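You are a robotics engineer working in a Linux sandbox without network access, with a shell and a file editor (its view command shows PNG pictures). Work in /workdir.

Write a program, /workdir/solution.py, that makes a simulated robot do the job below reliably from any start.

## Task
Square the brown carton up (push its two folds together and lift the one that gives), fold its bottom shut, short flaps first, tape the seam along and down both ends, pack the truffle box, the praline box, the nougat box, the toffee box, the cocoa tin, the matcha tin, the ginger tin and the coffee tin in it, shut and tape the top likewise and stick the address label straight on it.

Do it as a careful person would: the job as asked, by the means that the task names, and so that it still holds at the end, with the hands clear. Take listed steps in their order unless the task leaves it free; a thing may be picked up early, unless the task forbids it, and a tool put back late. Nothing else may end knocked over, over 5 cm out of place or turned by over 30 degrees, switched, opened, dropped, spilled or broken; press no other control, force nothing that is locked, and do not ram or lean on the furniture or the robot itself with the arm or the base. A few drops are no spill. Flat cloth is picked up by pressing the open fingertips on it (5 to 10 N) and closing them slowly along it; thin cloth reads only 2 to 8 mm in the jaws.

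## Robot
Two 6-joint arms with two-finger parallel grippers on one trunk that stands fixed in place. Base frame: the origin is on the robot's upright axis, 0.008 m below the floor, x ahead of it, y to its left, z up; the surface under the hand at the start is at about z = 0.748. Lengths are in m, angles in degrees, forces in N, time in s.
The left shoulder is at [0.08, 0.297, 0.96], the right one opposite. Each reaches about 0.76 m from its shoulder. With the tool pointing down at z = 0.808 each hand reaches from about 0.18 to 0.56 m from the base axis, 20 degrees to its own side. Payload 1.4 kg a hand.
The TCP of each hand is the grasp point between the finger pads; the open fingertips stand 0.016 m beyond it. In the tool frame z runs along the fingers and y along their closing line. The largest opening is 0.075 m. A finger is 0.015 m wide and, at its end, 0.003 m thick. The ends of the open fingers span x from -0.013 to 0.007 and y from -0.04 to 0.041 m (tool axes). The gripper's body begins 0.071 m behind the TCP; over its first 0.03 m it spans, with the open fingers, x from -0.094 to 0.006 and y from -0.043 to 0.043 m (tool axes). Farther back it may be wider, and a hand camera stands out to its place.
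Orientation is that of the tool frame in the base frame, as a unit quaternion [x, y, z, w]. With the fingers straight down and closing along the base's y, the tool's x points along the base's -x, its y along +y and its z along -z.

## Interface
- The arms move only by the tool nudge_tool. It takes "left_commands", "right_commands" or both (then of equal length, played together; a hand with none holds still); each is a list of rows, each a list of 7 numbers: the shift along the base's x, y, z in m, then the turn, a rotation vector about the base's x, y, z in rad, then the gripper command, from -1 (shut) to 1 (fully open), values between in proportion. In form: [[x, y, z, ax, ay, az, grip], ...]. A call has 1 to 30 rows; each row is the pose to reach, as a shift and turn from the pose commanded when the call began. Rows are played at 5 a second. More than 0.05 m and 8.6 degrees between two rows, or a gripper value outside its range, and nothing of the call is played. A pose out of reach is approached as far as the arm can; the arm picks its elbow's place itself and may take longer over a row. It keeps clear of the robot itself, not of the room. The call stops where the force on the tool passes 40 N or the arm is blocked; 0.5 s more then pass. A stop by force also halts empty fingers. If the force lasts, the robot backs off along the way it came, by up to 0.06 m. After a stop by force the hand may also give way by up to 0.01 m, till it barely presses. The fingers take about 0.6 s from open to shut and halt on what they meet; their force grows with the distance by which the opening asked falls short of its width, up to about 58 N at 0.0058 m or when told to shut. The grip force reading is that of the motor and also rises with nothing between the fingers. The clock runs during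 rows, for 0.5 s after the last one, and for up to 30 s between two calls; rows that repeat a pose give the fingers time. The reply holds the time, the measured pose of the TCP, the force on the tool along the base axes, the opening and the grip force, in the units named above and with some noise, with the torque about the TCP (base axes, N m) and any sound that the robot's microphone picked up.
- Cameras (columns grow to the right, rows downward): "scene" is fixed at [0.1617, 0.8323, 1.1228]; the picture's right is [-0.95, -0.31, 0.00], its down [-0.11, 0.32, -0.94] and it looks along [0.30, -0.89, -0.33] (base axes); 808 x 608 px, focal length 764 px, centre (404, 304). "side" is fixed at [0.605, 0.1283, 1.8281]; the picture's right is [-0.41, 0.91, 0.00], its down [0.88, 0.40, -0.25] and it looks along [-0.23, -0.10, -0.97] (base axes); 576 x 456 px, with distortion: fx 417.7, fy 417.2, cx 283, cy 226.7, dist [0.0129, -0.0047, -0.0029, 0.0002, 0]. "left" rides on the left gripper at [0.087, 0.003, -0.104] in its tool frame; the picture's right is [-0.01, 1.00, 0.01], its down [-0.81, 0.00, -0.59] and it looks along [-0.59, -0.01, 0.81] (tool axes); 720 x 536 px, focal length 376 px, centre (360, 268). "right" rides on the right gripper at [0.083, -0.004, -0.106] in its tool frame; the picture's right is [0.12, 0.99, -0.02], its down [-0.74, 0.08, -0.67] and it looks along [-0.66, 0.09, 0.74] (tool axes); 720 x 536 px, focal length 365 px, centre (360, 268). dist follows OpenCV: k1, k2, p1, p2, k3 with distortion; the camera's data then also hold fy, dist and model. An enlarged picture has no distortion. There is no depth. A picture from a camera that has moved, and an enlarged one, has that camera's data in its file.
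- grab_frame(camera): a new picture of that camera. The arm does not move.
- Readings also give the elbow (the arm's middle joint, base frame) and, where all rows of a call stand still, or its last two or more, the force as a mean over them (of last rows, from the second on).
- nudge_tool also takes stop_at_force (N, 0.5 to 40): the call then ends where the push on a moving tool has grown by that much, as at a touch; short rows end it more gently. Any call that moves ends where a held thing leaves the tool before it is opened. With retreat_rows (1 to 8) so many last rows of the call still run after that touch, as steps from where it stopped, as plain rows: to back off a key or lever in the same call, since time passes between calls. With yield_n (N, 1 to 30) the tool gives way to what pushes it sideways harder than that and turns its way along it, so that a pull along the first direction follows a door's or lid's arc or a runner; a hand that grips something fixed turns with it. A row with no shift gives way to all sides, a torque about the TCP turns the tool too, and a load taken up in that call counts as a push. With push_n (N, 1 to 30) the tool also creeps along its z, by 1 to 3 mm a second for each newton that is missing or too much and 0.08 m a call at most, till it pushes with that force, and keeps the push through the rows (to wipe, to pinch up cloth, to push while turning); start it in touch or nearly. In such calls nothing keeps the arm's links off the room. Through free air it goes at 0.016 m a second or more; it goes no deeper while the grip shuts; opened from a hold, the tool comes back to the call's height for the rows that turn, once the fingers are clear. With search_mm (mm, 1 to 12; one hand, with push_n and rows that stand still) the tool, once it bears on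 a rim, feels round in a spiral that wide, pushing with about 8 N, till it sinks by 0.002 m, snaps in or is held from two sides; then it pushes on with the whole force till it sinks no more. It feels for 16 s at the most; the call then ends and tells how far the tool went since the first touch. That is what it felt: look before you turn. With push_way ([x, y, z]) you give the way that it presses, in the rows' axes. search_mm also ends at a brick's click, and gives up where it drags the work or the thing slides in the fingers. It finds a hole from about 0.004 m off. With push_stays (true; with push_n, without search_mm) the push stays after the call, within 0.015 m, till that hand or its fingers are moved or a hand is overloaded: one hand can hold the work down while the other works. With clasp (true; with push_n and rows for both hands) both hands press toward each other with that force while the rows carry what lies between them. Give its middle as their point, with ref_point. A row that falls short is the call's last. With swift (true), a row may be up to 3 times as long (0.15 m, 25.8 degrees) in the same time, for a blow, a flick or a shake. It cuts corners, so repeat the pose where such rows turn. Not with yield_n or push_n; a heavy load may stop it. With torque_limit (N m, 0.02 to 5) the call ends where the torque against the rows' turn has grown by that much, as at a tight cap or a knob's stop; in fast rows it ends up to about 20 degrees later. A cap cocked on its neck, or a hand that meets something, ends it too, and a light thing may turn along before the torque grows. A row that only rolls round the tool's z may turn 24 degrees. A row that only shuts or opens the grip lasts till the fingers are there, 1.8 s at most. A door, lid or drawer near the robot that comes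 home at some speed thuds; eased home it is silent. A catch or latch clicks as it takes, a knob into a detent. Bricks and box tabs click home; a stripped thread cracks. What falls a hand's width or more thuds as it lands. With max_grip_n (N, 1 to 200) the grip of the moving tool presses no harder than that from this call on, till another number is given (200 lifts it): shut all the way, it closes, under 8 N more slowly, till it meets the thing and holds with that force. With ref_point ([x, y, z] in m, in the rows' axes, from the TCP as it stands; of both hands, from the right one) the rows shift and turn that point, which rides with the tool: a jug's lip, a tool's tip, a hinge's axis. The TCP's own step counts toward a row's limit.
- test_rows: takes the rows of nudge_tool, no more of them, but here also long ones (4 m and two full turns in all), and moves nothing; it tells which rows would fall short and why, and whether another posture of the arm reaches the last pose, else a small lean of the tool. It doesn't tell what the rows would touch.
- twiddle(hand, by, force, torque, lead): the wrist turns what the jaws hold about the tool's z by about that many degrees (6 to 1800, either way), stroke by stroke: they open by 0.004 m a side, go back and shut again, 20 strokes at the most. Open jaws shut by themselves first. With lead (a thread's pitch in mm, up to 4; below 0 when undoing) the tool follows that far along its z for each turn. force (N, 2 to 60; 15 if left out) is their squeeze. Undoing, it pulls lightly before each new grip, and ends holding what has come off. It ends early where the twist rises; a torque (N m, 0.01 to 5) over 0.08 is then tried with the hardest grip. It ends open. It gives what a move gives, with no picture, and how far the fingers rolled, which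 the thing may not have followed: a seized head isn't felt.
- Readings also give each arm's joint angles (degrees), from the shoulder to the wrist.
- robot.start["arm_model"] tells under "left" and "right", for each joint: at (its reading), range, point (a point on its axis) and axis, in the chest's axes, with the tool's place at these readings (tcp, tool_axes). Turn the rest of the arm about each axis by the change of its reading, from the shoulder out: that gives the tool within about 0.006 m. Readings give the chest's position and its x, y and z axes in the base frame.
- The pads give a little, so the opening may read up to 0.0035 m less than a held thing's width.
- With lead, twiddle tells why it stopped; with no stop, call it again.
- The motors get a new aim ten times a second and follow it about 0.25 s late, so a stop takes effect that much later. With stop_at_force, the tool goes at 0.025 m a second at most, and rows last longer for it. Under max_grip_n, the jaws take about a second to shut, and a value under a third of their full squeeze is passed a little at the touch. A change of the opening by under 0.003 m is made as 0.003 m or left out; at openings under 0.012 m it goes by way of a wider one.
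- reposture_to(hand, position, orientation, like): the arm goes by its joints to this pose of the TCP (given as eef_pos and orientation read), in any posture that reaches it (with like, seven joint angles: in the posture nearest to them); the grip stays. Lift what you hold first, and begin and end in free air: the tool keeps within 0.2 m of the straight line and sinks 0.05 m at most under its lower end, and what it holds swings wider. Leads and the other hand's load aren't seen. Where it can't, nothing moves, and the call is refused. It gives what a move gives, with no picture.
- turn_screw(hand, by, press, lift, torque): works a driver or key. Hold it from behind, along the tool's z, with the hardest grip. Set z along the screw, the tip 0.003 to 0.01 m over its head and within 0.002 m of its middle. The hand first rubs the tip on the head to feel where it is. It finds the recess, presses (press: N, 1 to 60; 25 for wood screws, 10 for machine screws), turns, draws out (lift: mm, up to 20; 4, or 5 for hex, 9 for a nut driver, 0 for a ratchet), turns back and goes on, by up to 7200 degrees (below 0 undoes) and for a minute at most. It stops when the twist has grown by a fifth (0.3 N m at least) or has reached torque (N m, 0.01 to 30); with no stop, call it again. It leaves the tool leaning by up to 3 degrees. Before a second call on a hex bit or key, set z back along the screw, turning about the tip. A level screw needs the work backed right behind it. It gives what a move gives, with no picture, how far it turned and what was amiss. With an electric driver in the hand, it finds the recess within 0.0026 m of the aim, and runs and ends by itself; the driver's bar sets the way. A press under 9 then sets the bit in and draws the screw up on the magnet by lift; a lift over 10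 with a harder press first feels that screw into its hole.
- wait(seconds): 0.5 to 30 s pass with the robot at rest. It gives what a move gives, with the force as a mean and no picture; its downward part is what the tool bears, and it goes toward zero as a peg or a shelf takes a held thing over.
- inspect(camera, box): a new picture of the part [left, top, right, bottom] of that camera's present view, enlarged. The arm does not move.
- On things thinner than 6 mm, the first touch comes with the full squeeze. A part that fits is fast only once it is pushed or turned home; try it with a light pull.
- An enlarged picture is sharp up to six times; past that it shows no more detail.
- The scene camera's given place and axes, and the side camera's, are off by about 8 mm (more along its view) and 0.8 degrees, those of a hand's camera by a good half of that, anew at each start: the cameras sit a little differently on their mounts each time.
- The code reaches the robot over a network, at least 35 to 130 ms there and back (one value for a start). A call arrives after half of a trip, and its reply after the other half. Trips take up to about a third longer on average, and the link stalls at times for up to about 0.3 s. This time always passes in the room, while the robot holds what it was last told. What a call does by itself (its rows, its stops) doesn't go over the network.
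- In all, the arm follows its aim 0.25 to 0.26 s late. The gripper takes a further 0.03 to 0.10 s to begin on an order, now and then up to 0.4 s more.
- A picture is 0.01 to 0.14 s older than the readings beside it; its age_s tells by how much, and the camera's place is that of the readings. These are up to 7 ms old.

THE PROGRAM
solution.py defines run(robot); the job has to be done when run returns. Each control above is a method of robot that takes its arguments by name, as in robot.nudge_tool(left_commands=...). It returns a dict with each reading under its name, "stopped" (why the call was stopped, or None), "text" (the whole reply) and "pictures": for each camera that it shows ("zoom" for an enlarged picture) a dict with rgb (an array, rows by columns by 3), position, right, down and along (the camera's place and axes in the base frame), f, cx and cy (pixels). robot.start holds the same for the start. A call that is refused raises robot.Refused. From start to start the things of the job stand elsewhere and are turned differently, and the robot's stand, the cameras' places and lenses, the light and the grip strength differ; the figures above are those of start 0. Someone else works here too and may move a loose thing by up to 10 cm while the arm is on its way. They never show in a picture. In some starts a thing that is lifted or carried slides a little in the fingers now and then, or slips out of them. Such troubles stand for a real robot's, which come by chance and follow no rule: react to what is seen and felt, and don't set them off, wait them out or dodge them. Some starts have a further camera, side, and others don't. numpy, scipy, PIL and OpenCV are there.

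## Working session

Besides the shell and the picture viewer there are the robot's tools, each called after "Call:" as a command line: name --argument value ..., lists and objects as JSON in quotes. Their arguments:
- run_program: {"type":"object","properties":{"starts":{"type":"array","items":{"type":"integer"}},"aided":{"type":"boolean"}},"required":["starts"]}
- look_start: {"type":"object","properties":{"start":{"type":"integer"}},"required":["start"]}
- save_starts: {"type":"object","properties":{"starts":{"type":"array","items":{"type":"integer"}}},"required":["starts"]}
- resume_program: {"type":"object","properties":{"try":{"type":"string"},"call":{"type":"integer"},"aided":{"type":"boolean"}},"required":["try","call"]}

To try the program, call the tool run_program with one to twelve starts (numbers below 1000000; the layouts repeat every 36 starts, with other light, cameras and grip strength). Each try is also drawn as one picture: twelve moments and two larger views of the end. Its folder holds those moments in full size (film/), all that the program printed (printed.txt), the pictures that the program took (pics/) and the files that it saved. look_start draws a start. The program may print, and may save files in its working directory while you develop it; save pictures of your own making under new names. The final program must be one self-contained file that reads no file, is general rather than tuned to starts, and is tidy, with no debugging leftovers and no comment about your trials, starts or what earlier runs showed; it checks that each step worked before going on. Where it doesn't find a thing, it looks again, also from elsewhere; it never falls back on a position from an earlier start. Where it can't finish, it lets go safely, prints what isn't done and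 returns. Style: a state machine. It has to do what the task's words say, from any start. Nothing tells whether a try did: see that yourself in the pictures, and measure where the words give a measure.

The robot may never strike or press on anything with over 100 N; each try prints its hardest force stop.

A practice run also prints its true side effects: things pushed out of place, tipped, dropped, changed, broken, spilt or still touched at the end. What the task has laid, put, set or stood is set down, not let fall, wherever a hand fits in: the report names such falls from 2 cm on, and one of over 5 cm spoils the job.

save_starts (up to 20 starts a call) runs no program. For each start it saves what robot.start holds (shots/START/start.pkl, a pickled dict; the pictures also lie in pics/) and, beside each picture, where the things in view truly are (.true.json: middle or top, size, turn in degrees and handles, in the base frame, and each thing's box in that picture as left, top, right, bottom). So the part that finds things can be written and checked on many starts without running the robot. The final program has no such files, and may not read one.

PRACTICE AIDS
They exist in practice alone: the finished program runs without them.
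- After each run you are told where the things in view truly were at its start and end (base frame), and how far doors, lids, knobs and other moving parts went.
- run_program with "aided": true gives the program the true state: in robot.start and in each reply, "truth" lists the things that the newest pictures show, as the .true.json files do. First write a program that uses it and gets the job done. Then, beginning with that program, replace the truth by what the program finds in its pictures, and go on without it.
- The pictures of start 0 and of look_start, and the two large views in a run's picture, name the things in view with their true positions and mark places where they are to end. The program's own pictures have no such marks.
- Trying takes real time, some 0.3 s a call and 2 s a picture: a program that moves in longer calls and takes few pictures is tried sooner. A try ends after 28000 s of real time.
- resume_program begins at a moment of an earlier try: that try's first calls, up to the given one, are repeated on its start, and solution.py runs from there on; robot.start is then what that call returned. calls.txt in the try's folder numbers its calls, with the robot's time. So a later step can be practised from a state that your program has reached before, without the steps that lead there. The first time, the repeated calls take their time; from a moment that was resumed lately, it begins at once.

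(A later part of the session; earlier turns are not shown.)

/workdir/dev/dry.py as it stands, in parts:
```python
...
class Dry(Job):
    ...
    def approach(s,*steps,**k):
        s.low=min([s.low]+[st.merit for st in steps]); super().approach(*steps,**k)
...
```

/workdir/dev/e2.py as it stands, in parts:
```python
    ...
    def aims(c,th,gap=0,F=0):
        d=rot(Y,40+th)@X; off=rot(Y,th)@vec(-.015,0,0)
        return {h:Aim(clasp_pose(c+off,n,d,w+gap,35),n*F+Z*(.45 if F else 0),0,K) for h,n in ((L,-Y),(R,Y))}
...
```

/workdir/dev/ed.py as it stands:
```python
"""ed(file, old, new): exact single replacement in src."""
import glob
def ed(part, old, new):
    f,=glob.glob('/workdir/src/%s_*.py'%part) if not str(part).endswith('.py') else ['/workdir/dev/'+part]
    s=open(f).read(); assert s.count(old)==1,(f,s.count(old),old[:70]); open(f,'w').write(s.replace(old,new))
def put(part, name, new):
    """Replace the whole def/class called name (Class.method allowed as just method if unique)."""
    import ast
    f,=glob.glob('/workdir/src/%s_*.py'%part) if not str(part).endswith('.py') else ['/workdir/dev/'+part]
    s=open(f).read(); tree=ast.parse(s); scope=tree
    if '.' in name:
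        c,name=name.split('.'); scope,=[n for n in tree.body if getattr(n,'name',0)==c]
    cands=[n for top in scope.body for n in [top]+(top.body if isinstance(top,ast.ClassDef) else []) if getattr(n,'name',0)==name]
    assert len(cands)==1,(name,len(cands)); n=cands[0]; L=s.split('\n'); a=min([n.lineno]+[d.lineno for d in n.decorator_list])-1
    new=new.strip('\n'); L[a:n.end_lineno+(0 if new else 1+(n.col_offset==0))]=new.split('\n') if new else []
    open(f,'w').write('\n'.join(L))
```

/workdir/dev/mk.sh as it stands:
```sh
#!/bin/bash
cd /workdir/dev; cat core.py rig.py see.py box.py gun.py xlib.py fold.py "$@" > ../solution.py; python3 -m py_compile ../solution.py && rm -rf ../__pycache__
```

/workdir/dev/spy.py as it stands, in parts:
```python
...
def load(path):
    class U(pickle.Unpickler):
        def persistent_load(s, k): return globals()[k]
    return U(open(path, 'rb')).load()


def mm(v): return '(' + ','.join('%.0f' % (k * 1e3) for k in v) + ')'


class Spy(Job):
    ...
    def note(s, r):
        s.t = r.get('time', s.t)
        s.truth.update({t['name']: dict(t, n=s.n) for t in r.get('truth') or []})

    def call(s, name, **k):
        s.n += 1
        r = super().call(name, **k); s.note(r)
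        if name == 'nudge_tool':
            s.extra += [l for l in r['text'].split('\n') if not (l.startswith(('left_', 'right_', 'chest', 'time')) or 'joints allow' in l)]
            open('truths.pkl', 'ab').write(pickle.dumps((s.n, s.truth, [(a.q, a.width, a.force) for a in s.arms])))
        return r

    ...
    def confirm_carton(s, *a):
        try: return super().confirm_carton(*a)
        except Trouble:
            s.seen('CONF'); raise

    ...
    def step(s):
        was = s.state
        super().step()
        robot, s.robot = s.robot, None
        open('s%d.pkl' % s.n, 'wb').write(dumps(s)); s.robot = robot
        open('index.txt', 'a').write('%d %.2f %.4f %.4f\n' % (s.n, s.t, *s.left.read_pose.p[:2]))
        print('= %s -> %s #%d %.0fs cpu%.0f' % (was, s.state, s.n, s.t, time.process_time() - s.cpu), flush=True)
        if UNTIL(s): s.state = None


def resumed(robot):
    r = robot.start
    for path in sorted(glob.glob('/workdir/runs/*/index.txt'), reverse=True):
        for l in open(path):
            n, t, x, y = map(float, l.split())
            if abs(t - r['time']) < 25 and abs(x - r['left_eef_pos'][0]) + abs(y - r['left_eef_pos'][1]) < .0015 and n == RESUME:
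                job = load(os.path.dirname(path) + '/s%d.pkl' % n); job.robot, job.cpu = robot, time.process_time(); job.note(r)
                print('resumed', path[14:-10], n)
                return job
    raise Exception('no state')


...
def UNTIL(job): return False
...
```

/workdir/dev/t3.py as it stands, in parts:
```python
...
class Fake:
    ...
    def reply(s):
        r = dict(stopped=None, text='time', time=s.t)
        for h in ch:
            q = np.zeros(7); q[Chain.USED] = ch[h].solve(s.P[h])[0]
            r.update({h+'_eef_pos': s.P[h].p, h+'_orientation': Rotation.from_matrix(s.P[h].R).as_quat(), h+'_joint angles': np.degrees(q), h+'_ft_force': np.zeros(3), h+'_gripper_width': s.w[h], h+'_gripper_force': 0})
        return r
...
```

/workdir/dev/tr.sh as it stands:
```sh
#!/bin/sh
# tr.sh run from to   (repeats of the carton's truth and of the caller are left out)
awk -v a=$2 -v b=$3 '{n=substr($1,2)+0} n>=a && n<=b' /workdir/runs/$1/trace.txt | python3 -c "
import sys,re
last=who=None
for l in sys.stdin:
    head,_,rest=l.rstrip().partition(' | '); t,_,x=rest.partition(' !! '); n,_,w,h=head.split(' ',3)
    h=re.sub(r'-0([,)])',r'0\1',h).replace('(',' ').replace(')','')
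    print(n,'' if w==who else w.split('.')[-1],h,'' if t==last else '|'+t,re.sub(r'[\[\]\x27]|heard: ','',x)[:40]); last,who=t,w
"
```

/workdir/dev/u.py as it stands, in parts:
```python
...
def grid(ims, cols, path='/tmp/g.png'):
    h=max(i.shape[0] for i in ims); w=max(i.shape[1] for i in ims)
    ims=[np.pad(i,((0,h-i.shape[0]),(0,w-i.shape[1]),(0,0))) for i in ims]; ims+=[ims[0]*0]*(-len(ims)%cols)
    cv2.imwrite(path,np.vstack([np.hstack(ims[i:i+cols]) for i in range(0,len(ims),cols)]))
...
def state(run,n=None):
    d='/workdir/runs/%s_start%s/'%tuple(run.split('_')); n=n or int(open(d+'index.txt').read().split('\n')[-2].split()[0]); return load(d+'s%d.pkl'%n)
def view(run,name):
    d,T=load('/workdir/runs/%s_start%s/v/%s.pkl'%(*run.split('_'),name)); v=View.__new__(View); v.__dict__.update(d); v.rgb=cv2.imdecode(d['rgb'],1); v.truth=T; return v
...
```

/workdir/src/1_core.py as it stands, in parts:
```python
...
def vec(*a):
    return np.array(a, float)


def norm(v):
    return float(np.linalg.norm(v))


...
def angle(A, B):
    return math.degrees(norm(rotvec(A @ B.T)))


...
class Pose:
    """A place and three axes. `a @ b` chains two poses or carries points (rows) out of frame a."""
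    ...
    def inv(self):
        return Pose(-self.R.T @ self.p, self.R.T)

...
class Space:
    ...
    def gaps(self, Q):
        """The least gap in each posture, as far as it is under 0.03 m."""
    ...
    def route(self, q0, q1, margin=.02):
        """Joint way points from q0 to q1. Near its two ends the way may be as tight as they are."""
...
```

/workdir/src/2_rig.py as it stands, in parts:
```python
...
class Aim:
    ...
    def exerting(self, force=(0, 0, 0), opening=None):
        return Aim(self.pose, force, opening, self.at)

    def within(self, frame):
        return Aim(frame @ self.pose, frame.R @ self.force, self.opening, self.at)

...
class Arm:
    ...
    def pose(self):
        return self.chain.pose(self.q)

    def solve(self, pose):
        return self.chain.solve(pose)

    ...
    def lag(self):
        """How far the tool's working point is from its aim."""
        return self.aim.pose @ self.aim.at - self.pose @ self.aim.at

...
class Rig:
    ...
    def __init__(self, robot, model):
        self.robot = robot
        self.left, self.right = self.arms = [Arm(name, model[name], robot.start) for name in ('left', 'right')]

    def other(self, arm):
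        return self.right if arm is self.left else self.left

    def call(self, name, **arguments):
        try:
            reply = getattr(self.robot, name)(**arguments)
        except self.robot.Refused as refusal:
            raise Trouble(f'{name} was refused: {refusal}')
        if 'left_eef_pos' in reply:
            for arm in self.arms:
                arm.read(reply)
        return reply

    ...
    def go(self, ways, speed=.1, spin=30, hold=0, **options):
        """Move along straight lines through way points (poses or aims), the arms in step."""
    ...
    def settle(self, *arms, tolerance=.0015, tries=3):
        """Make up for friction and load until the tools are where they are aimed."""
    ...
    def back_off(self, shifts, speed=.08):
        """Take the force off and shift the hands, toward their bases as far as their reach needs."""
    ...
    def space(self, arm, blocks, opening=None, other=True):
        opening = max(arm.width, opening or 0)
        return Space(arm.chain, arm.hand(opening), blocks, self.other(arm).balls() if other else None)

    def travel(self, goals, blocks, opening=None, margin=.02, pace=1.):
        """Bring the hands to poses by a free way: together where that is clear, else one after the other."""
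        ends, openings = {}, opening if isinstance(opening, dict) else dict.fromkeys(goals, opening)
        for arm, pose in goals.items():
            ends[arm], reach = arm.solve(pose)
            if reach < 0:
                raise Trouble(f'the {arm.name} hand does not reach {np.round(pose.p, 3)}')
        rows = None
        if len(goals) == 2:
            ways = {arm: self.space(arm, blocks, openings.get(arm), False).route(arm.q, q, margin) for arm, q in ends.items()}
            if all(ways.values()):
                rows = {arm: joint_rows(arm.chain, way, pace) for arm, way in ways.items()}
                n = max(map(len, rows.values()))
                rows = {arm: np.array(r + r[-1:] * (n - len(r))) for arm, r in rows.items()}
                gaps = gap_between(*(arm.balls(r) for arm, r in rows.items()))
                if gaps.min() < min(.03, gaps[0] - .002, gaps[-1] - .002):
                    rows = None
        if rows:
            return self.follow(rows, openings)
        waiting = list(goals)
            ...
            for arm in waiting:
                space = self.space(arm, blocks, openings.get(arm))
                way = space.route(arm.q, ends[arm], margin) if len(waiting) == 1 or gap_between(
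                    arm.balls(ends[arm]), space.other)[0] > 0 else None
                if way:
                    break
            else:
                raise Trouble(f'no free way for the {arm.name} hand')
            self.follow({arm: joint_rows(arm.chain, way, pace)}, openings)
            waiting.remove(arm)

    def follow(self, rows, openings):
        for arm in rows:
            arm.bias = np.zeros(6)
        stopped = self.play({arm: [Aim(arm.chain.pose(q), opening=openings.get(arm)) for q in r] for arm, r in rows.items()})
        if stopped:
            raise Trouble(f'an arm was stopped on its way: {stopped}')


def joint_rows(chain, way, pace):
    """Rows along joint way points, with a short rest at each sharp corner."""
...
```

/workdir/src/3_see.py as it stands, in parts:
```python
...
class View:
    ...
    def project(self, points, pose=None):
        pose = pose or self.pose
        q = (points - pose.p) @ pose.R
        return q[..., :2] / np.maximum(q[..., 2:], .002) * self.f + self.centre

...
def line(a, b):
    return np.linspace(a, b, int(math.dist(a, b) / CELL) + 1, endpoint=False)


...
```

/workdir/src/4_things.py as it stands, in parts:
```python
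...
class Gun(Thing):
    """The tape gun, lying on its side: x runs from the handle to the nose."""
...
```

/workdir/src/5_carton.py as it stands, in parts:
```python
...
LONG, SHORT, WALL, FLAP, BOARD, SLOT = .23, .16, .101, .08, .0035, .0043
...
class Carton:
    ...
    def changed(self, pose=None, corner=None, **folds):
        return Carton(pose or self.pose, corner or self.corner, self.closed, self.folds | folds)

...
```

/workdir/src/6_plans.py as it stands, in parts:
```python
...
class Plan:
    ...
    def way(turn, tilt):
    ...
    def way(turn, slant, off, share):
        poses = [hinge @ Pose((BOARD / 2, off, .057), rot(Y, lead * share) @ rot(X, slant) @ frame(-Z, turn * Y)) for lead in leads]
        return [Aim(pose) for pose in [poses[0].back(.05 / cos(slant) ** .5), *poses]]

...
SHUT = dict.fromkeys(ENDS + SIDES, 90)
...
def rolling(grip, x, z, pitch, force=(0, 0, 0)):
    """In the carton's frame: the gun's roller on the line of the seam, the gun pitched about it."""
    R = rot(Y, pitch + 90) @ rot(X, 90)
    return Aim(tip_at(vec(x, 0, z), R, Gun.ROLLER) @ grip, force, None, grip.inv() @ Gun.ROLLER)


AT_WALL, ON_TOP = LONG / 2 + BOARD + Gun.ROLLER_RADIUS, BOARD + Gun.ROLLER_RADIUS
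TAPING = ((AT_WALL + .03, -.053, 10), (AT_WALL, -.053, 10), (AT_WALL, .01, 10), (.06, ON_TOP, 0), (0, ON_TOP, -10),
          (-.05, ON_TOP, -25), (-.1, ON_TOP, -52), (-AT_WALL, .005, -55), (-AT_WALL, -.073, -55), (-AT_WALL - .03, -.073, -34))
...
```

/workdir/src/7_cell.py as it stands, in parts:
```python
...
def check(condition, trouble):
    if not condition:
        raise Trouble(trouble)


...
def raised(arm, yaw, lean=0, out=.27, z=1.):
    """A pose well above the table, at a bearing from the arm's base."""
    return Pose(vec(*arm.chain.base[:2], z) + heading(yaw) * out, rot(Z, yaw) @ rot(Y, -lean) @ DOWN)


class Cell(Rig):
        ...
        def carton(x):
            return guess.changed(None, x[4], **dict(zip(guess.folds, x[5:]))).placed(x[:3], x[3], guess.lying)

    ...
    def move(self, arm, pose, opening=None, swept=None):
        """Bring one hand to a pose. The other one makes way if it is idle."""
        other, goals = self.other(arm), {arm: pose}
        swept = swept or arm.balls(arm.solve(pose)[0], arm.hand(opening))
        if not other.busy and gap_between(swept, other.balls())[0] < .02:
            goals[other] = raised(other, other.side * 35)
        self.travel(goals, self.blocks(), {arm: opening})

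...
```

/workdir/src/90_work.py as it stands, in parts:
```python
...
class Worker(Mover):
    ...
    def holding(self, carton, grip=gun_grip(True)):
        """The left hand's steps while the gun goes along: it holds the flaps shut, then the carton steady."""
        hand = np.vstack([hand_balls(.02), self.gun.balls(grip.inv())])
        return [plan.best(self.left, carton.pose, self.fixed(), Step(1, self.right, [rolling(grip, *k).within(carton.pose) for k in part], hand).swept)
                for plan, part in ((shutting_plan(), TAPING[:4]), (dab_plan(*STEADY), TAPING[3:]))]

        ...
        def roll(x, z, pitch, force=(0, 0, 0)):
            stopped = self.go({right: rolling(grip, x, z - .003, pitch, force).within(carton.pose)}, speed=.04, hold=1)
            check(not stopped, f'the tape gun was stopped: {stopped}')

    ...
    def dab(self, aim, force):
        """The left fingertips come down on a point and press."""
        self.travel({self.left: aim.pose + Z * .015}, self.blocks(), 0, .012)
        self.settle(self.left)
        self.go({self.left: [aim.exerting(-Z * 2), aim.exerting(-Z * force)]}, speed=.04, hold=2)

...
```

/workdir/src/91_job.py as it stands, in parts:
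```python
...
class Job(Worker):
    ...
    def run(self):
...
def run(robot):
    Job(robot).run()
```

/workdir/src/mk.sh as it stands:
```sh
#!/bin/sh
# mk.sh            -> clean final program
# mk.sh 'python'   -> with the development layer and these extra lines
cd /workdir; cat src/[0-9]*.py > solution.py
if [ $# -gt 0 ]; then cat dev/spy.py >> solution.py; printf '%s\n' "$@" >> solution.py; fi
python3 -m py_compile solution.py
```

View /tmp/g.png

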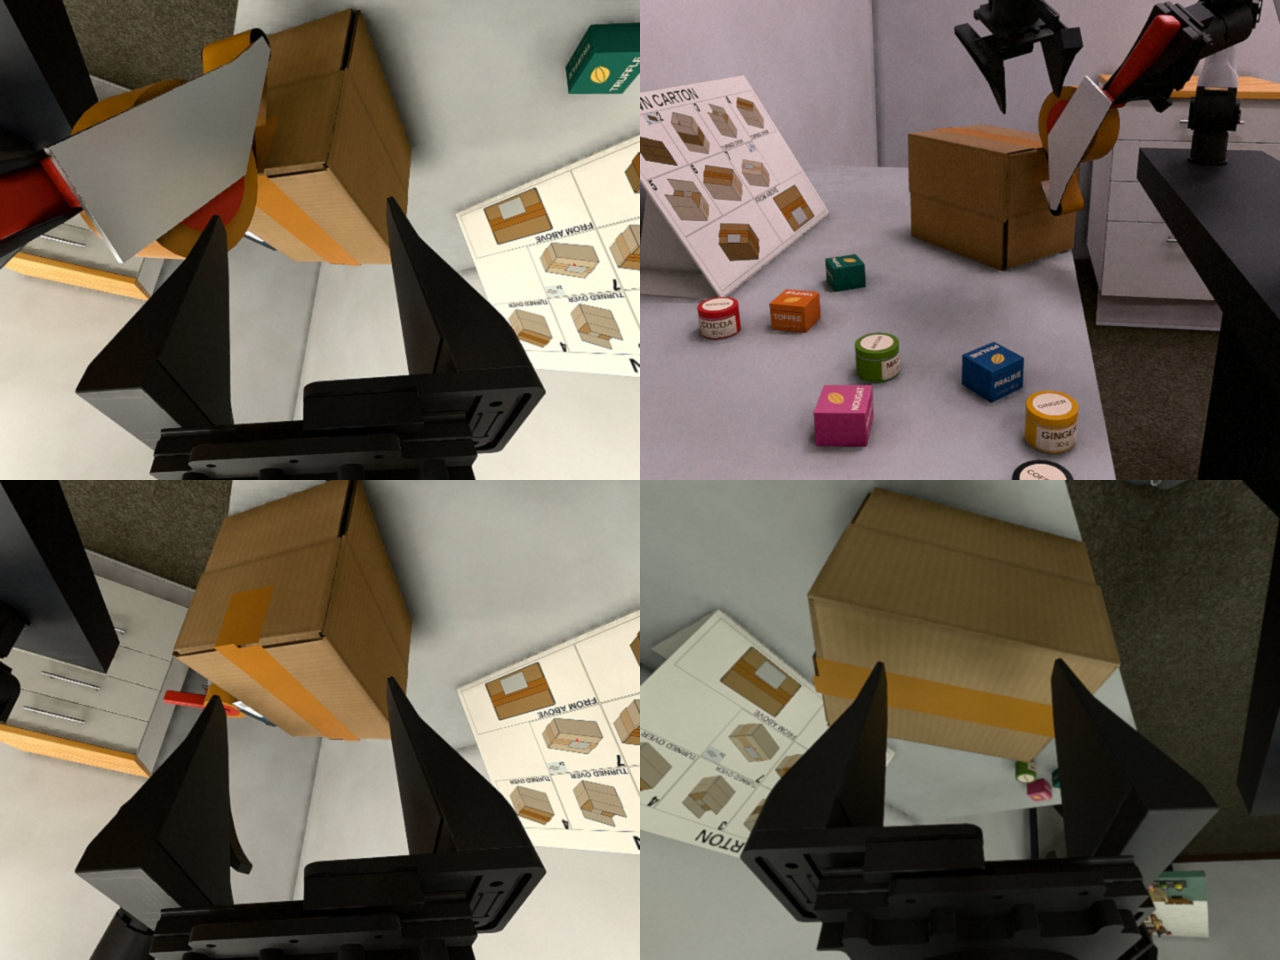

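```bash
cd /workdir && grep -v "^  T" runs/054_start0/printed.txt | cut -c1-130 | tail -22; tail -22 dev/e21.py | cut -c1-200; cd dev; cat >> u.py <<'E'
def unfolded(v,c,px=2000):
    """picture of left wall, top and right wall laid flat"""
    s,y=np.meshgrid(np.arange(-.225,.225,1/px),np.arange(.085,-.085,-1/px)); h=LONG/2+BOARD
    P=c.pose@np.column_stack([np.clip(s,-h,h).ravel(),y.ravel(),(BOARD-np.maximum(np.abs(s)-h,0)).ravel()])
    uv=v.project(P)[0] if isinstance(v.project(P),tuple) else v.project(P)
    im=cv2.remap(v.rgb[:,:,::-1],uv[:,:2].reshape(*s.shape,2).astype(np.float32),None,cv2.INTER_LINEAR)
    for k in (-h-.05,-h,h,h+.05): cv2.line(im,(int((k+.225)*px),0),(int((k+.225)*px),25),(255,255,0),1); cv2.line(im,(int((k+.225)*px),im.shape[0]),(int((k+.225)*px),im.shape[0]-25),(255,255,0),1)
    return im
E
grep -n "def project" -A8 ../src/3_see.py; ./q <<'E'
from u import *
c=state('064_1',365).carton
grid([unfolded(view('064_1',n),c,1600) for n in ('412l','413r')],2)
E
```

```text
351 [-120.   -5.  -20.] [-10.   5.  -8.] [-6.5  1.1 -1.3]
352 [-120.   -5.  -36.] [-10.   5.  -7.] [-5.  -0.  -3.5]
  !! 353 None ['heard: rip']
353 [-120.   -6.  -52.] [-10.   6.  -6.] [-4.4  0.2 -3.5]
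354 [-120.   -6.  -66.] [-10.   6.  -7.] [-4.4  0.5 -2.7]
355 [-120.   -6.  -66.] [-10.   6.  -7.] [-4.5 -0.  -2.5]
   C [ 0.364 -0.172  0.879] -40.0 gun [-0.0035  0.0045  0.0004]
KEEP down call 356
357 [-120.   -5.  -67.] [-10.   5.  -6.] [-5.9  2.4 -5.8]
   C [ 0.364 -0.172  0.879] -40.0 gun [-0.004   0.0043  0.0003]
359 [-119.   -4.  -67.] [-11.   4.  -6.] [-6.   0.5 -3.1]
   C [ 0.364 -0.172  0.879] -40.0 gun [-0.0042  0.004   0.    ]
361 [-120.   -2.  -68.] [-10.   2.  -5.] [-5.3  1.6 -4.1]
   C [ 0.364 -0.172  0.879] -40.0 gun [-0.004   0.0034  0.0002]
  !! 363 None ['heard: snap']
363 [-115.   -3.  -66.] [-15.   3.  -7.] [-5.8  0.3 -3.9]
   C [ 0.37  -0.175  0.879] -39.0 gun [-0.0049  0.0044  0.0007]
365 [-117.    3.  -61.] [-13.  -3. -12.] [-6.3 -1.1 -1.9]
   C [ 0.37  -0.175  0.879] -39.0 gun [-0.0043  0.0041  0.0006]
367 [-163.    3.  -73.] [ 3. -3. -0.] [ 1.1  0.  -3.9]
   C [ 0.37  -0.175  0.879] -39.0 gun [-0.0022 -0.     -0.0006]
KEEP cut call 368
    t=-C.pose.R[:,0]
    pose=lambda x,z,phi: gun_on(C.pose@vec(x,0,z-.003),t,phi)@g
    def to(x,z,phi,fx,fz,pic=None,speed=.04):
        b.go({R:Aim(pose(x,z,phi),C.pose.R@vec(fx,0,fz),at=at)},speed=speed,hold=1)
        print(b.n,*local(C,R))
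        if pic:
            b.zoom('scene',sc,C.pose@vec(x,0,z),.09,pic);  print('   C',b.c('brown carton'),b.truth['brown carton']['yaw'],'gun',np.array(b.truth['red tape gun']['centre'])-(R.pose@g.inv()).p)
        return C.pose.inv()@(R.pose@at)
    for z in (-.035,-.02,-.004): to(.13,z,10,-5,0)
    to(.13,-.004,10,0,0); to(.129,.01,10,0,0); to(.12,.018,10,0,0); to(.104,.017,10,0,0); b.settle(R)
    to(.104,.015,10,0,-5,'p1'); to(.06,.015,0,0,-6); b.keep('top')
    a=L.aim; b.go({L:[Aim(a.pose,at=a.at),a.pose+Z*.03]})
    steady(b,C,B,[pose(*k) for k in ((.06,.015,0),(0,.015,-10),(-.05,.015,-25),(-.1,.015,-50),(-.13,0,-52),(-.13,-.06,-52),(-.13,-.06,-35))])
    b.zoom('side',sd,C.pose.p,.15,'p2'); b.keep('steady')
    for k in ((0,.015,-10),(-.05,.015,-25),(-.1,.015,-52)): to(*k,0,-6)
    b.keep('edge')
    to(-.1,.015,-55,0,0); to(-.12,.017,-55,0,0); to(-.131,.008,-55,0,0); to(-.132,-.008,-55,0,0); b.settle(R)
    to(-.13,-.008,-55,5,0,'p3')
    for z in (-.025,-.04,-.055,-.07): to(-.13,z,-55,6,0)
    to(-.13,z,-55,6,0,'p4'); b.keep('down')
    for phi in (-50,-46,-42,-38,-34): to(-.13,z,phi,6,0,f'c{-phi}')
    to(-.16,z,phi,0,0,'p5'); b.keep('cut')
78:    def project(self, points, pose=None):
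79-        pose = pose or self.pose
80-        q = (points - pose.p) @ pose.R
81-        return q[..., :2] / np.maximum(q[..., 2:], .002) * self.f + self.centre
82-
83-    def rays(self, pixels, pose=None):
84-        flat_rays = (pixels - self.centre) / self.f
85-        return np.concatenate([flat_rays, np.ones_like(flat_rays[..., :1])], -1) @ (pose or self.pose).R.T
86-
```

View /tmp/g.png

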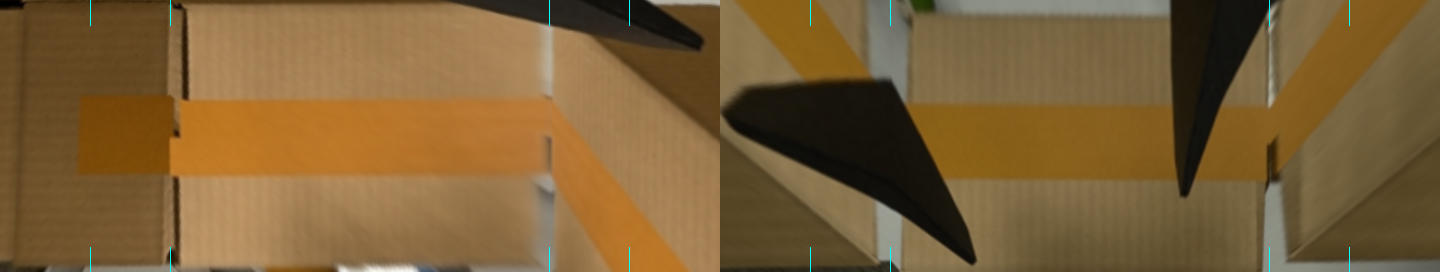

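```bash
cd /workdir/dev; cat >> u.py <<'E'
def truths(run):
    f=open('/workdir/runs/%s_start%s/truths.pkl'%tuple(run.split('_')),'rb'); out={}
    while True:
        try: n,t,a=pickle.load(f); out[n]=(t,a)
        except EOFError: return out
E
./q <<'E'
from u import *
job=state('064_1',323); T=truths('064_1'); c=state('064_1',269).carton; R=job.right
for n in (277,287,290,296,303,310,314,315,316,317,318):
    t,a=T[n]; g=R.chain.pose(a[1][0])@R.grip.inv(); l=c.pose.inv()@g
    k=t['red tape gun']
    print(n,'pitch %.1f'%(np.degrees(np.arctan2(-l.R[2,0],l.R[0,0]))-90),'axis',l.R[:,2].round(3),'roller',mm(l@Gun.ROLLER),'blade',mm(l@vec(.1315,-.0257,.029)),'roll',mm(l@vec(.038,.009,.029)),k['n'],mm(g.inv()@(job.G@vec(*k['centre']))),k.get('tilt'),k.get('yaw'))
print(k)
E
grep -n "class Gun" -A32 ../src/4_things.py; ./tr.sh 064_start1 351 358;  ./tr.sh 064_start1 415 421
```

```text
277 pitch 10.5 axis [-0.006 -1.    -0.   ] roller (161,0,-54) blade (189,1,-48) roll (240,1,37) 277 (-1,-1,34) 91 128.0
287 pitch 10.7 axis [-0.001 -1.    -0.006] roller (124,-1,-52) blade (152,-0,-47) roll (203,-1,39) 287 (-2,2,35) 92 125.0
290 pitch 11.2 axis [-0.004 -1.     0.009] roller (119,-3,-6) blade (147,-2,-1) roll (199,-2,84) 290 (-2,1,35) 91 130.0
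296 pitch -1.0 axis [-0.012 -1.     0.002] roller (67,-0,12) blade (93,1,24) roll (127,0,118) 296 (-2,-2,34) 91 3.0
303 pitch -51.6 axis [-0.012 -1.    -0.006] roller (-98,-6,12) blade (-90,-5,39) roll (-141,-5,125) 303 (-2,-3,31) 91 -45.0
310 pitch -56.0 axis [-0.009 -1.     0.012] roller (-127,-3,-9) blade (-121,-2,19) roll (-179,-0,100) 310 (-4,-7,30) 90 -44.0
314 pitch -55.4 axis [-0.01  -1.    -0.003] roller (-128,-2,-68) blade (-122,-1,-40) roll (-179,-0,42) 314 (-3,-5,31) 91 -44.0
315 pitch -48.3 axis [-0.017 -1.     0.01 ] roller (-120,-4,-68) blade (-110,-3,-42) roll (-157,-1,47) 315 (-4,-6,31) 90 -45.0
316 pitch -42.7 axis [-0.012 -1.     0.005] roller (-119,-2,-68) blade (-107,-1,-42) roll (-145,-0,50) 316 (-4,-6,31) 91 -44.0
317 pitch -37.2 axis [-0.005 -1.    -0.017] roller (-118,4,-58) blade (-104,4,-34) roll (-133,3,61) 317 (-3,-7,31) 92 -42.0
318 pitch -33.5 axis [ 0.017 -1.    -0.003] roller (-166,5,-73) blade (-150,6,-50) roll (-172,5,47) 318 (0,-4,31) 91 -43.0
{'name': 'red tape gun', 'centre': [0.3, 0.011, 0.991], 'size': [0.307, 0.125, 0.058], 'yaw': -43.0, 'tilt': 91, 'foot_top_z': [0.829, 1.153], 'handles': [[0.251, 0.056, 1.058]], 'n': 318}
95:class Gun(Thing):
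96-    """The tape gun, lying on its side: x runs from the handle to the nose."""
97-    YAWS, WIDTHS = range(-180, 180, 5), (.012, .03)
98-    ROLLER, ROLLER_RADIUS, BALANCE, WEIGHT = vec(.1422, -.052, .03), .0115, vec(.015, 0, .029), 4.4
99-    HANDLE, ROLL, HUB = oblong(-.153, -.024, -.0272, -.0078), disc(.036, .0095, .0537, 28), disc(.036, .0095, .0373, 24)
100-    BALLS = np.array([(*p, .029, .028) for p in disc(.038, .009, .028, 8)]
101-                     + [(.1422, -.052, z, .0115) for z in (.012, .029, .044)]
102-                     + [(x, y, z, r) for x, y, r in ((.122, -.036, .012), (.1, -.04, .014)) for z in (.014, .041)]
103-                     + [(x, -.0175, .027, .014) for x in np.linspace(-.141, -.03, 6)])
104-
105-    def probes(self, votes_at):
106-        red, amber, handle = votes_at(RED, .052), votes_at(AMBER, .045), votes_at(RED, .03)
107-        return [(red, filled(disc(.036, .0095, .03)), .5), (amber, disc(.036, .0095, .047), .5),
108-                (handle, line((-.145, -.0175), (-.03, -.0175)), .7)]
109-
110-    def solids(self, pose):
111-        return [Solid(pose, self.ROLL, .003, .052, AMBER), Solid(pose, self.HUB, .052, .0525, RED),
112-                Solid(pose, self.HANDLE, .0125, .043, RED), Solid(pose, oblong(.08, .154, -.064, -.02), 0, .056)]
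113-
114-    def blocks(self):
115-        return [Block(self.pose @ flat((.036, .0095, .027), yaw), (.05, .029, .027)) for yaw in (0, 60, 120)] + [
116-            Block(self.pose @ Pose((.118, -.04, .027)), (.036, .024, .027)),
117-            Block(self.pose @ Pose((-.085, -.0175, .022)), (.069, .011, .022))]
118-
119-
120-class Feeder(Thing):
121-    """The label feeder. Its frame lies under the middle of the label, x away from the label's free end."""
122-    YAWS, HEIGHT = range(-180, 180, 5), .075
123-
124-    def probes(self, votes_at):
125-        white, navy = votes_at(WHITE, self.HEIGHT), votes_at(NAVY, self.HEIGHT - .005)
126-        rim = [line((0, .047), (.075, .047)), line((.075, .047), (.075, -.047)), line((.075, -.047), (0, -.047))]
127-        return [(white, filled(oblong(-.045, .025, -.028, .028)), .6), (white, border(oblong(-.06, .04, -.042, .042)), -.4),
#351 travel l 643,81,73 e 3,1,6 F -6,1,-1 w63 |T(449,-139,132) y-41 t90 c88 f90/90/90/90 
#352 settle l 638,83,66 e -1,2,-1 F -12,2,0 w63  
#353  l 639,79,67 e -1,-1,-1 F -2,0,1 w63  
#355 grasp l 648,65,19 e -1,-2,2 F 0,0,0 w63  
#356 settle l 651,67,18 e 1,0,1 F 8,-2,-2 w63  
#357  l 647,67,9 e -3,0,-8 F 3,-1,0 w63  
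#358 recover l 644,67,6 e -3,0,-3 F 4,-1,-1 w75  
#415 travel l 310,-83,153 e 1,2,3 F 0,0,0 w0 r 518,-279,158 e 1,1,9 F -3,2,0 w0 |T(456,-139,132) y-37 t90 c88 f90/90/90/90 
#416 settle l 310,-85,151 e 0,0,1 F 0,1,1 w0 r 516,-280,148 e -1,0,0 F 0,0,1 w0  
#420 recover l 310,-86,152 e -1,-1,1 F 0,0,1 w20  
#421  l 294,-79,186 e 1,-3,-1 F 0,-2,-2 w20  
```

```bash
cd /workdir/dev; ./q <<'E'
from ed import *
put(2,'joint_rows','''def joint_rows(space, way):
    """Rows along joint way points, slow at the ends, at corners and where there is little room."""
    parts = [np.linspace(a, b, int(np.abs(b - a).max() / .03) + 2)[1:] for a, b in zip(way, way[1:])]
    Q = np.vstack([way[0], *parts])
    poses, pace = [space.chain.pose(q) for q in Q], np.interp(space.gaps(Q), (.01, .03), (.35, 1))
    lengths = [max(norm(u.p - v.p) / .04, angle(u.R, v.R) / 8, np.abs(a - b).max() / .15) + 1e-6 for u, v, a, b in zip(poses, poses[1:], Q, Q[1:])]
    pace[np.cumsum([0, *map(len, parts)])] = .3
    far = np.cumsum([0, *lengths])
    pace = (pace + .4 * np.abs(far - far[:, None])).min(1)
    times = np.cumsum([0, *(lengths / pace[1:])])
    return list(np.transpose([np.interp(np.linspace(0, times[-1], int(times[-1]) + 2)[1:], times, joint) for joint in Q.T]))
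''')
ed(2,'''            ways = {arm: self.space(arm, blocks, openings.get(arm), False).route(arm.q, q, margin) for arm, q in ends.items()}
''','''            spaces = {arm: self.space(arm, blocks, openings.get(arm), False) for arm in goals}
            ways = {arm: spaces[arm].route(arm.q, q, margin) for arm, q in ends.items()}
''')
ed(2,"{arm: joint_rows(arm.chain, way, pace) for arm, way in ways.items()}","{arm: joint_rows(spaces[arm], way) for arm, way in ways.items()}")
ed(2,"self.follow({arm: joint_rows(arm.chain, way, pace)}, openings)","self.follow({arm: joint_rows(space, way)}, openings)")
ed(2,"opening=None, margin=.02, pace=1.):","opening=None, margin=.02):")
ed(2,'''        if 'left_eef_pos' in reply:
''','''        self.heard += [line[7:] for line in reply['text'].split('\\n') if line.startswith('heard: ')]
        if 'left_eef_pos' in reply:
''')
ed(2,"        self.robot = robot\n","        self.robot, self.heard = robot, []\n")
ed('spy.py','''        super().step()
        robot, s.robot = s.robot, None
''','''        super().step(); s.keep()
        print('= %s -> %s #%d %.0fs cpu%.0f' % (was, s.state, s.n, s.t, time.process_time() - s.cpu), flush=True)
        if UNTIL(s): s.state = None

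    def keep(s):
        robot, s.robot = s.robot, None
''')
ed('spy.py','''read_pose.p[:2]))
        print('= %s -> %s #%d %.0fs cpu%.0f' % (was, s.state, s.n, s.t, time.process_time() - s.cpu), flush=True)
        if UNTIL(s): s.state = None
''','''read_pose.p[:2]))
''')
ed('spy.py',"(a.q, a.width, a.force) for a in s.arms]","(a.q, a.width, a.force, a.nominal.solve(Pose(a.command.p + k[a.name + '_commands'][-1][:3], Rotation.from_rotvec(k[a.name + '_commands'][-1][3:6]).as_matrix() @ a.command.R))[0] + a.errors[:6] if a.name + '_commands' in k else None, a.bias) for a in s.arms]")
ed('spy.py',"job.note(r)\n                print","job.note(r); job.heard = []\n                print")
E
grep -n "heard" ../runs/064_start1/trace.txt | head -3 | cut -c100-; grep -n "'text'" dry.py | head
```

```text
8 f89/90/90/90 !!  ['heard: rip']
8 f89/90/90/90 !!  ['heard: rip']
8 f89/90/90/90 !!  ['heard: rip']
```

```bash
cd /workdir/dev; ./q <<'E'
from ed import *
put(90,'Worker.roll_tape','''    def roller_to(self, x, z, pitch, force=(0, 0, 0), backing=0):
        """Bring the gun's roller to a point over the seam. The left hand may push back against it."""
        carton, (left, right) = self.carton, self.arms
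        ways = {right: rolling(right.grip, x, z - .003, pitch, force).within(carton.pose)}
        if left.aim.force.any():
            ways[left] = left.aim.exerting(Z * left.aim.force[2] - carton.pose.R[:, 0] * backing)
        stopped = self.go(ways, speed=.04, hold=1)
        check(not stopped, f'the tape gun was stopped: {stopped}')

    def roll_tape(self):
        """With the gun in the right hand: hold the long flaps shut and tape up one end, along the seam and down the other."""
        carton, (left, right), roll = self.carton, self.arms, self.roller_to

        def round_corner(pitch, *points):
            for x, z in points:
                roll(x, z, pitch)
            self.settle(right)

        hold, steady = self.holding(carton, right.grip)
        check(min(hold.merit, steady.merit) > 0, 'the left hand cannot hold the flaps down')
        self.move(right, rolling(right.grip, *TAPING[0]).within(carton.pose).pose)
        right.busy = True
        self.approach(hold, opening=Arm.FULL)
        self.confirm_carton()
        self.go({left: hold.aims[1:]}, speed=.04, hold=2)
        check(left.lag()[2] > -.012, 'the long flaps do not shut')
        self.carton, self.likely = carton.changed(**SHUT), [carton]
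        round_corner(10, (AT_WALL + .007, -.055))
        for z in (-.055, -.038, -.02, -.004):
            roll(AT_WALL, z, 10, -X * 5, -2)
        round_corner(10, (AT_WALL, -.004), (AT_WALL - .001, .01), (.12, ON_TOP + .003), (.104, ON_TOP + .002))
        roll(.104, ON_TOP, 10, -Z * 5)
        roll(*TAPING[3], -Z * 6)
        self.back_off({left: Z * .03})
        self.dab(steady.aims[0], 18)
        for point in TAPING[4:7]:
            roll(*point, -Z * 6)
        round_corner(-55, (-.1, ON_TOP), (-.12, ON_TOP + .002), (-AT_WALL - .001, .008), (-AT_WALL - .002, -.008))
        for z in (-.008, -.025, -.04, -.055, -.07):
            roll(-AT_WALL, z, -55, X * 6, 3)
        self.keep()
        self.cut_tape()
        self.back_off({left: Z * .03})
        self.move(left, raised(left, 45))
        right.busy = False

    def cut_tape(self):
        """Tip the gun onto its blade, and draw it away till the tape has parted."""
        self.heard = []
        for pitch, force in ((-48, 5), (-43, 5), (-39, 5), (-39, 7), (-39, 9), (-39, 11)):
            if 'snap' not in self.heard:
                self.roller_to(-AT_WALL, -.07, pitch, X * force, force / 2)
        self.roller_to(-AT_WALL - .03, -.07, -39)
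''')
E
cd /workdir; src/mk.sh "def UNTIL(job): return True" "RESUME=269" "def HOOK(job): job.failures.clear(); job.state='tape'"
```

```text
(no output)
```

Call:
resume_program --try "064_start1" --call 269 --aided true

```text
start 1: the program ran to its end; ended at 463 s after 62 calls; force stops 0; side effects: order gun is still touched; picture: runs/065_start1/film.png
truly, at the start (base frame, m): brown carton middle [0.449, 0.033, 0.741], turned -77.0 degrees; truffle box middle [0.644, 0.073, 0.757], turned 122.0 degrees; brown carton inside top [0.406, 0.023, 0.823], turned -77.0 degrees; praline box middle [0.416, 0.324, 0.757], turned 47.0 degrees; nougat box middle [0.547, 0.418, 0.757], turned -84.0 degrees; toffee box middle [0.671, 0.206, 0.757], turned -5.0 degrees; cocoa tin middle [0.755, 0.239, 0.758], turned -164.0 degrees; matcha tin middle [0.541, 0.311, 0.758], turned -94.0 degrees; ginger tin middle [0.357, 0.407, 0.758], turned -153.0 degrees; coffee tin middle [0.512, 0.193, 0.758], turned 143.0 degrees; address label middle [0.443, -0.511, 0.814], turned -115.0 degrees; label feeder middle [0.473, -0.525, 0.777], turned -115.0 degrees; red tape gun middle [0.495, -0.345, 0.768], turned -4.0 degrees; brown carton right bottom flap middle [0.407, -0.177, 0.744], turned to -0.0 degrees (shut 90.0, open 0.0); brown carton back bottom flap middle [0.395, -0.143, 0.751], turned to 0.0 degrees (shut 90.0, open 0.0); brown carton left wall middle [0.442, 0.067, 0.748], turned to 2.0 degrees (shut 90.0, open 0.0)
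truly, at the end (base frame, m): brown carton middle [0.382, -0.189, 0.871], turned -45.0 degrees; truffle box middle [0.644, 0.073, 0.757], turned 122.0 degrees; brown carton inside top [0.439, -0.131, 0.915], turned -45.0 degrees; praline box middle [0.416, 0.324, 0.757], turned 47.0 degrees; nougat box middle [0.547, 0.418, 0.757], turned -84.0 degrees; toffee box middle [0.671, 0.206, 0.757], turned -5.0 degrees; cocoa tin middle [0.755, 0.239, 0.758], turned -164.0 degrees; matcha tin middle [0.541, 0.311, 0.758], turned -94.0 degrees; ginger tin middle [0.357, 0.407, 0.758], turned -153.0 degrees; coffee tin middle [0.366, 0.509, 0.758], turned 143.0 degrees; address label middle [0.443, -0.511, 0.814], turned -115.0 degrees; red tape gun middle [0.321, -0.006, 1.054], turned -41.0 degrees; brown carton left bottom flap middle [0.387, -0.081, 0.917], turned to 90.2 degrees (shut 90.0, open 0.0); brown carton left wall middle [0.359, -0.051, 0.871], turned to 87.7 degrees (shut 90.0, open 0.0); brown carton back bottom flap middle [0.473, -0.106, 0.921], turned to 90.3 degrees (shut 90.0, open 0.0); brown carton back wall middle [0.502, -0.078, 0.871], turned to 92.3 degrees (shut 90.0, open 0.0)
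truly, parts that move: brown carton right bottom flap turns from 90 (shut) to 0 (open) degrees: -0 at the start, -0 to 90.4 on the way, 90.4 at the end; brown carton back bottom flap turns from 90 (shut) to 0 (open) degrees: 0 at the start, 0 to 90.3 on the way, 90.3 at the end; brown carton left wall turns from 90 (shut) to 0 (open) degrees: 2 at the start, 2 to 87.8 on the way, 87.7 at the end; brown carton front bottom flap turns from 90 (shut) to 0 (open) degrees: 47 at the start, 47 to 90.4 on the way, 90.4 at the end; brown carton left bottom flap turns from 90 (shut) to 0 (open) degrees: 88.7 at the start, 88.7 to 90.2 on the way, 90.2 at the end; brown carton right wall turns from 90 (shut) to 0 (open) degrees: 87.8 at the start, 87.7 to 87.8 on the way, 87.7 at the end; brown carton left top flap turns from 90 (shut) to 0 (open) degrees: 0.1 at the start, 0.1 to 0.1 on the way, 0.1 at the end; brown carton right top flap turns from 90 (shut) to 0 (open) degrees: 0.4 at the start, 0.4 to 0.4 on the way, 0.4 at the end
resumed 064_start1 269.0
  #331 see 0.63 (442,-136,130) y-46 UP c88 f90/90/91/89 | T(442,-132,132) y-45 t90 c88 f90/90/90/90
= tape -> lay_gun_down #331 463s cpu1
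Not done: packing the goods, folding its top, taping its top, sticking the label on, putting the tape gun back
```

```bash
cd /workdir/dev; ./tr.sh 065_start1 309 327; cat ../runs/065_start1/index.txt; ./q <<'E'
from u import *
T=truths('065_1')
for n in list(range(270,283))+[285,286,287,288,307,308,309,310,311]:
    if n in T:
        for i,a in enumerate(T[n][1]):
            if a[3] is not None: print(n,'lr'[i],'q',np.degrees(a[0]).round(2),'cmd-q',np.degrees(a[3]-a[0]).round(2))
E
```

```text
#309 roller_to r 360,-66,196 e 2,-17,2 F 0,-1,-3 w22 l 482,-91,175 e -3,1,-9 F 0,-1,18 w0 |T(440,-134,132) y-45 t90 c88 f90/90/90/90 
#310  r 353,-63,196 e 3,-23,11 F 0,-2,-1 w22 l 482,-91,175 e -3,1,-9 F 2,0,18 w0  
#311  r 356,-62,195 e 7,-22,25 F -1,-1,2 w22 l 482,-91,175 e -3,1,-9 F 2,0,17 w0   rip
#312 settle r 357,-60,193 e 8,-20,24 F 0,0,4 w22  
#313  r 357,-55,190 e 8,-15,21 F 0,-3,7 w22  
#314  r 359,-51,188 e 10,-11,19 F -2,0,8 w22  
#315 roller_to r 365,-82,189 e 14,-40,19 F 0,0,6 w22 l 481,-90,174 e -4,2,-10 F 0,-2,16 w0   rip
#316  r 368,-90,186 e 17,-49,34 F -1,1,9 w23 l 481,-90,174 e -4,2,-10 F 1,-2,15 w0 |T(440,-133,132) y-45 t90 c88 f90/90/90/90  rip
#317  r 370,-96,185 e 20,-55,47 F 0,2,12 w23 l 481,-90,174 e -4,2,-10 F 0,-2,16 w0 |T(440,-134,132) y-45 t90 c88 f90/90/90/90 
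#318  r 374,-101,184 e 24,-59,61 F -1,4,14 w23 l 481,-90,174 e -4,2,-10 F 2,-3,14 w0 |T(440,-133,132) y-45 t90 c88 f90/90/90/90 
#319  r 378,-104,182 e 27,-63,75 F -1,2,17 w23 l 481,-90,174 e -4,2,-10 F 0,-1,15 w0   rip
#320 roller_to r 385,-113,182 e 34,-71,74 F 0,3,16 w23 l 481,-90,174 e -3,1,-10 F 1,-2,18 w0  
#321  r 393,-114,182 e 42,-73,74 F -1,0,15 w23 l 481,-90,174 e -4,1,-10 F 1,-1,17 w0   rip
#322  r 400,-112,182 e 50,-71,74 F -1,0,15 w23 l 481,-90,174 e -4,1,-10 F 0,-1,17 w0  
#323  r 401,-113,182 e 50,-72,75 F -1,2,15 w23 l 481,-90,174 e -3,2,-10 F -1,-1,16 w0  
#324  r 402,-116,183 e 51,-75,75 F -1,2,16 w23 l 481,-90,174 e -4,2,-10 F 2,-4,17 w0  
#325  r 400,-143,183 e 49,-102,75 F 1,1,13 w23 l 481,-90,174 e -4,2,-10 F -1,-1,15 w0  
#326  r 378,-53,181 e 48,-33,74 F 1,-3,17 w24 l 482,-90,175 e -3,2,-9 F -4,1,16 w0 |T(441,-132,132) y-45 t90 c88 f90/90/90/90  rip
#327 back_off l 485,-93,216 e 1,-1,2 F -9,4,-2 w0  
319 444.10 0.4819 -0.0829
331 462.60 0.3846 0.0789
270 r q [-68.43  57.04  60.98  64.24  70.36  82.59] cmd-q [-0.23 -0.15  0.52 -0.23 -0.21  0.41]
271 r q [-68.64  56.92  61.81  63.42  70.    83.2 ] cmd-q [-0.25 -0.15  0.18  0.36 -0.06  0.2 ]
272 r q [-68.71  56.86  61.95  63.58  70.07  83.32] cmd-q [-0.21 -0.1  -0.3   0.79  0.01 -0.13]
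274 r q [-69.33  60.85  67.14  53.94  70.15  83.87] cmd-q [-0.04  0.66 -0.39  0.33 -0.11  0.02]
275 r q [-69.23  62.02  66.48  54.14  70.05  83.72] cmd-q [ 0.07  0.3  -0.28  0.1  -0.04  0.  ]
276 r q [-69.08  62.04  66.43  53.77  70.09  83.82] cmd-q [ 0.04 -0.09 -0.13  0.24 -0.02 -0.12]
277 r q [-69.1   62.16  66.22  54.    70.08  83.78] cmd-q [ 0.05 -0.2   0.08  0.01 -0.01 -0.08]
278 r q [-69.63  57.42  62.85  62.6   69.84  83.27] cmd-q [-0.02 -1.82 -0.48  0.9  -3.65 -0.06]
279 r q [-17.6   33.65  70.46  25.35  38.91 -10.24] cmd-q [ 0.03 -1.85 -0.86 -2.55 -2.58  0.19]
280 r q [-13.18  32.42  71.17  23.67  34.51 -20.85] cmd-q [ 0.32 -2.53 -0.3  -3.91 -1.83  0.14]
281 l q [49.33 33.16 54.09 62.98 92.01  3.88] cmd-q [ 0.21  0.56 -0.09 -0.63  0.05 -0.3 ]
282 l q [49.68 33.39 54.08 62.11 92.38  3.66] cmd-q [ 0.07  0.87 -0.16 -0.4  -0.27 -0.38]
286 l q [49.58 31.9  75.05 44.1  92.41  3.25] cmd-q [ 0.03  4.95  3.27  5.93 -0.85 -0.04]
287 l q [49.58 31.9  75.05 44.1  92.41  3.25] cmd-q [ 0.03  4.95  3.27  5.93 -0.85 -0.04]
287 r q [-11.38  27.32  79.68  18.84  35.63 -19.59] cmd-q [ 0.08 -2.25 -0.02 -4.42 -1.6   0.48]
288 l q [49.71 31.76 75.37 43.58 92.65  3.38] cmd-q [-0.14  5.04  2.58  3.62 -0.96 -0.17]
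288 r q [-11.05  25.58  82.61  17.24  35.04 -18.65] cmd-q [ 1.65 -1.62  0.2   3.48 -6.35  6.12]
307 l q [30.76 55.   45.61 48.72 55.89 25.43] cmd-q [-0.05  7.51  2.58  7.77  9.8  -3.29]
307 r q [ 75.26  -8.77 128.03  -9.57 137.26 -43.18] cmd-q [ 0.32  0.65  0.21  0.11 -1.73  4.5 ]
308 l q [30.76 55.   45.61 48.72 55.89 25.43] cmd-q [-0.05  7.51  2.58  7.77  9.8  -3.29]
308 r q [ 76.94  -6.84 128.59 -13.32 139.39 -45.3 ] cmd-q [ 0.35 -0.54 -0.68 -2.33  1.05 -1.57]
309 l q [30.76 55.   45.61 48.72 55.89 25.43] cmd-q [-0.05  7.51  2.58  7.77  9.8  -3.29]
309 r q [ 79.99  -4.79 126.43 -11.95 141.75 -44.1 ] cmd-q [ 0.4  -0.21 -1.41 -1.79  1.75 -1.33]
310 l q [30.76 55.   45.61 48.72 55.89 25.43] cmd-q [-0.05  7.51  2.58  7.77  9.8  -3.29]
310 r q [ 81.96  -2.85 125.74 -12.76 144.88 -44.13] cmd-q [ 0.04 -0.04 -0.7  -2.29  0.21 -0.48]
311 l q [30.75 55.03 45.54 48.76 55.88 25.42] cmd-q [-0.04  7.47  2.65  7.74  9.8  -3.28]
311 r q [ 82.13  -1.81 127.11 -17.19 145.78 -46.13] cmd-q [ 0.01  0.42  0.38 -1.72 -0.56  1.59]
```

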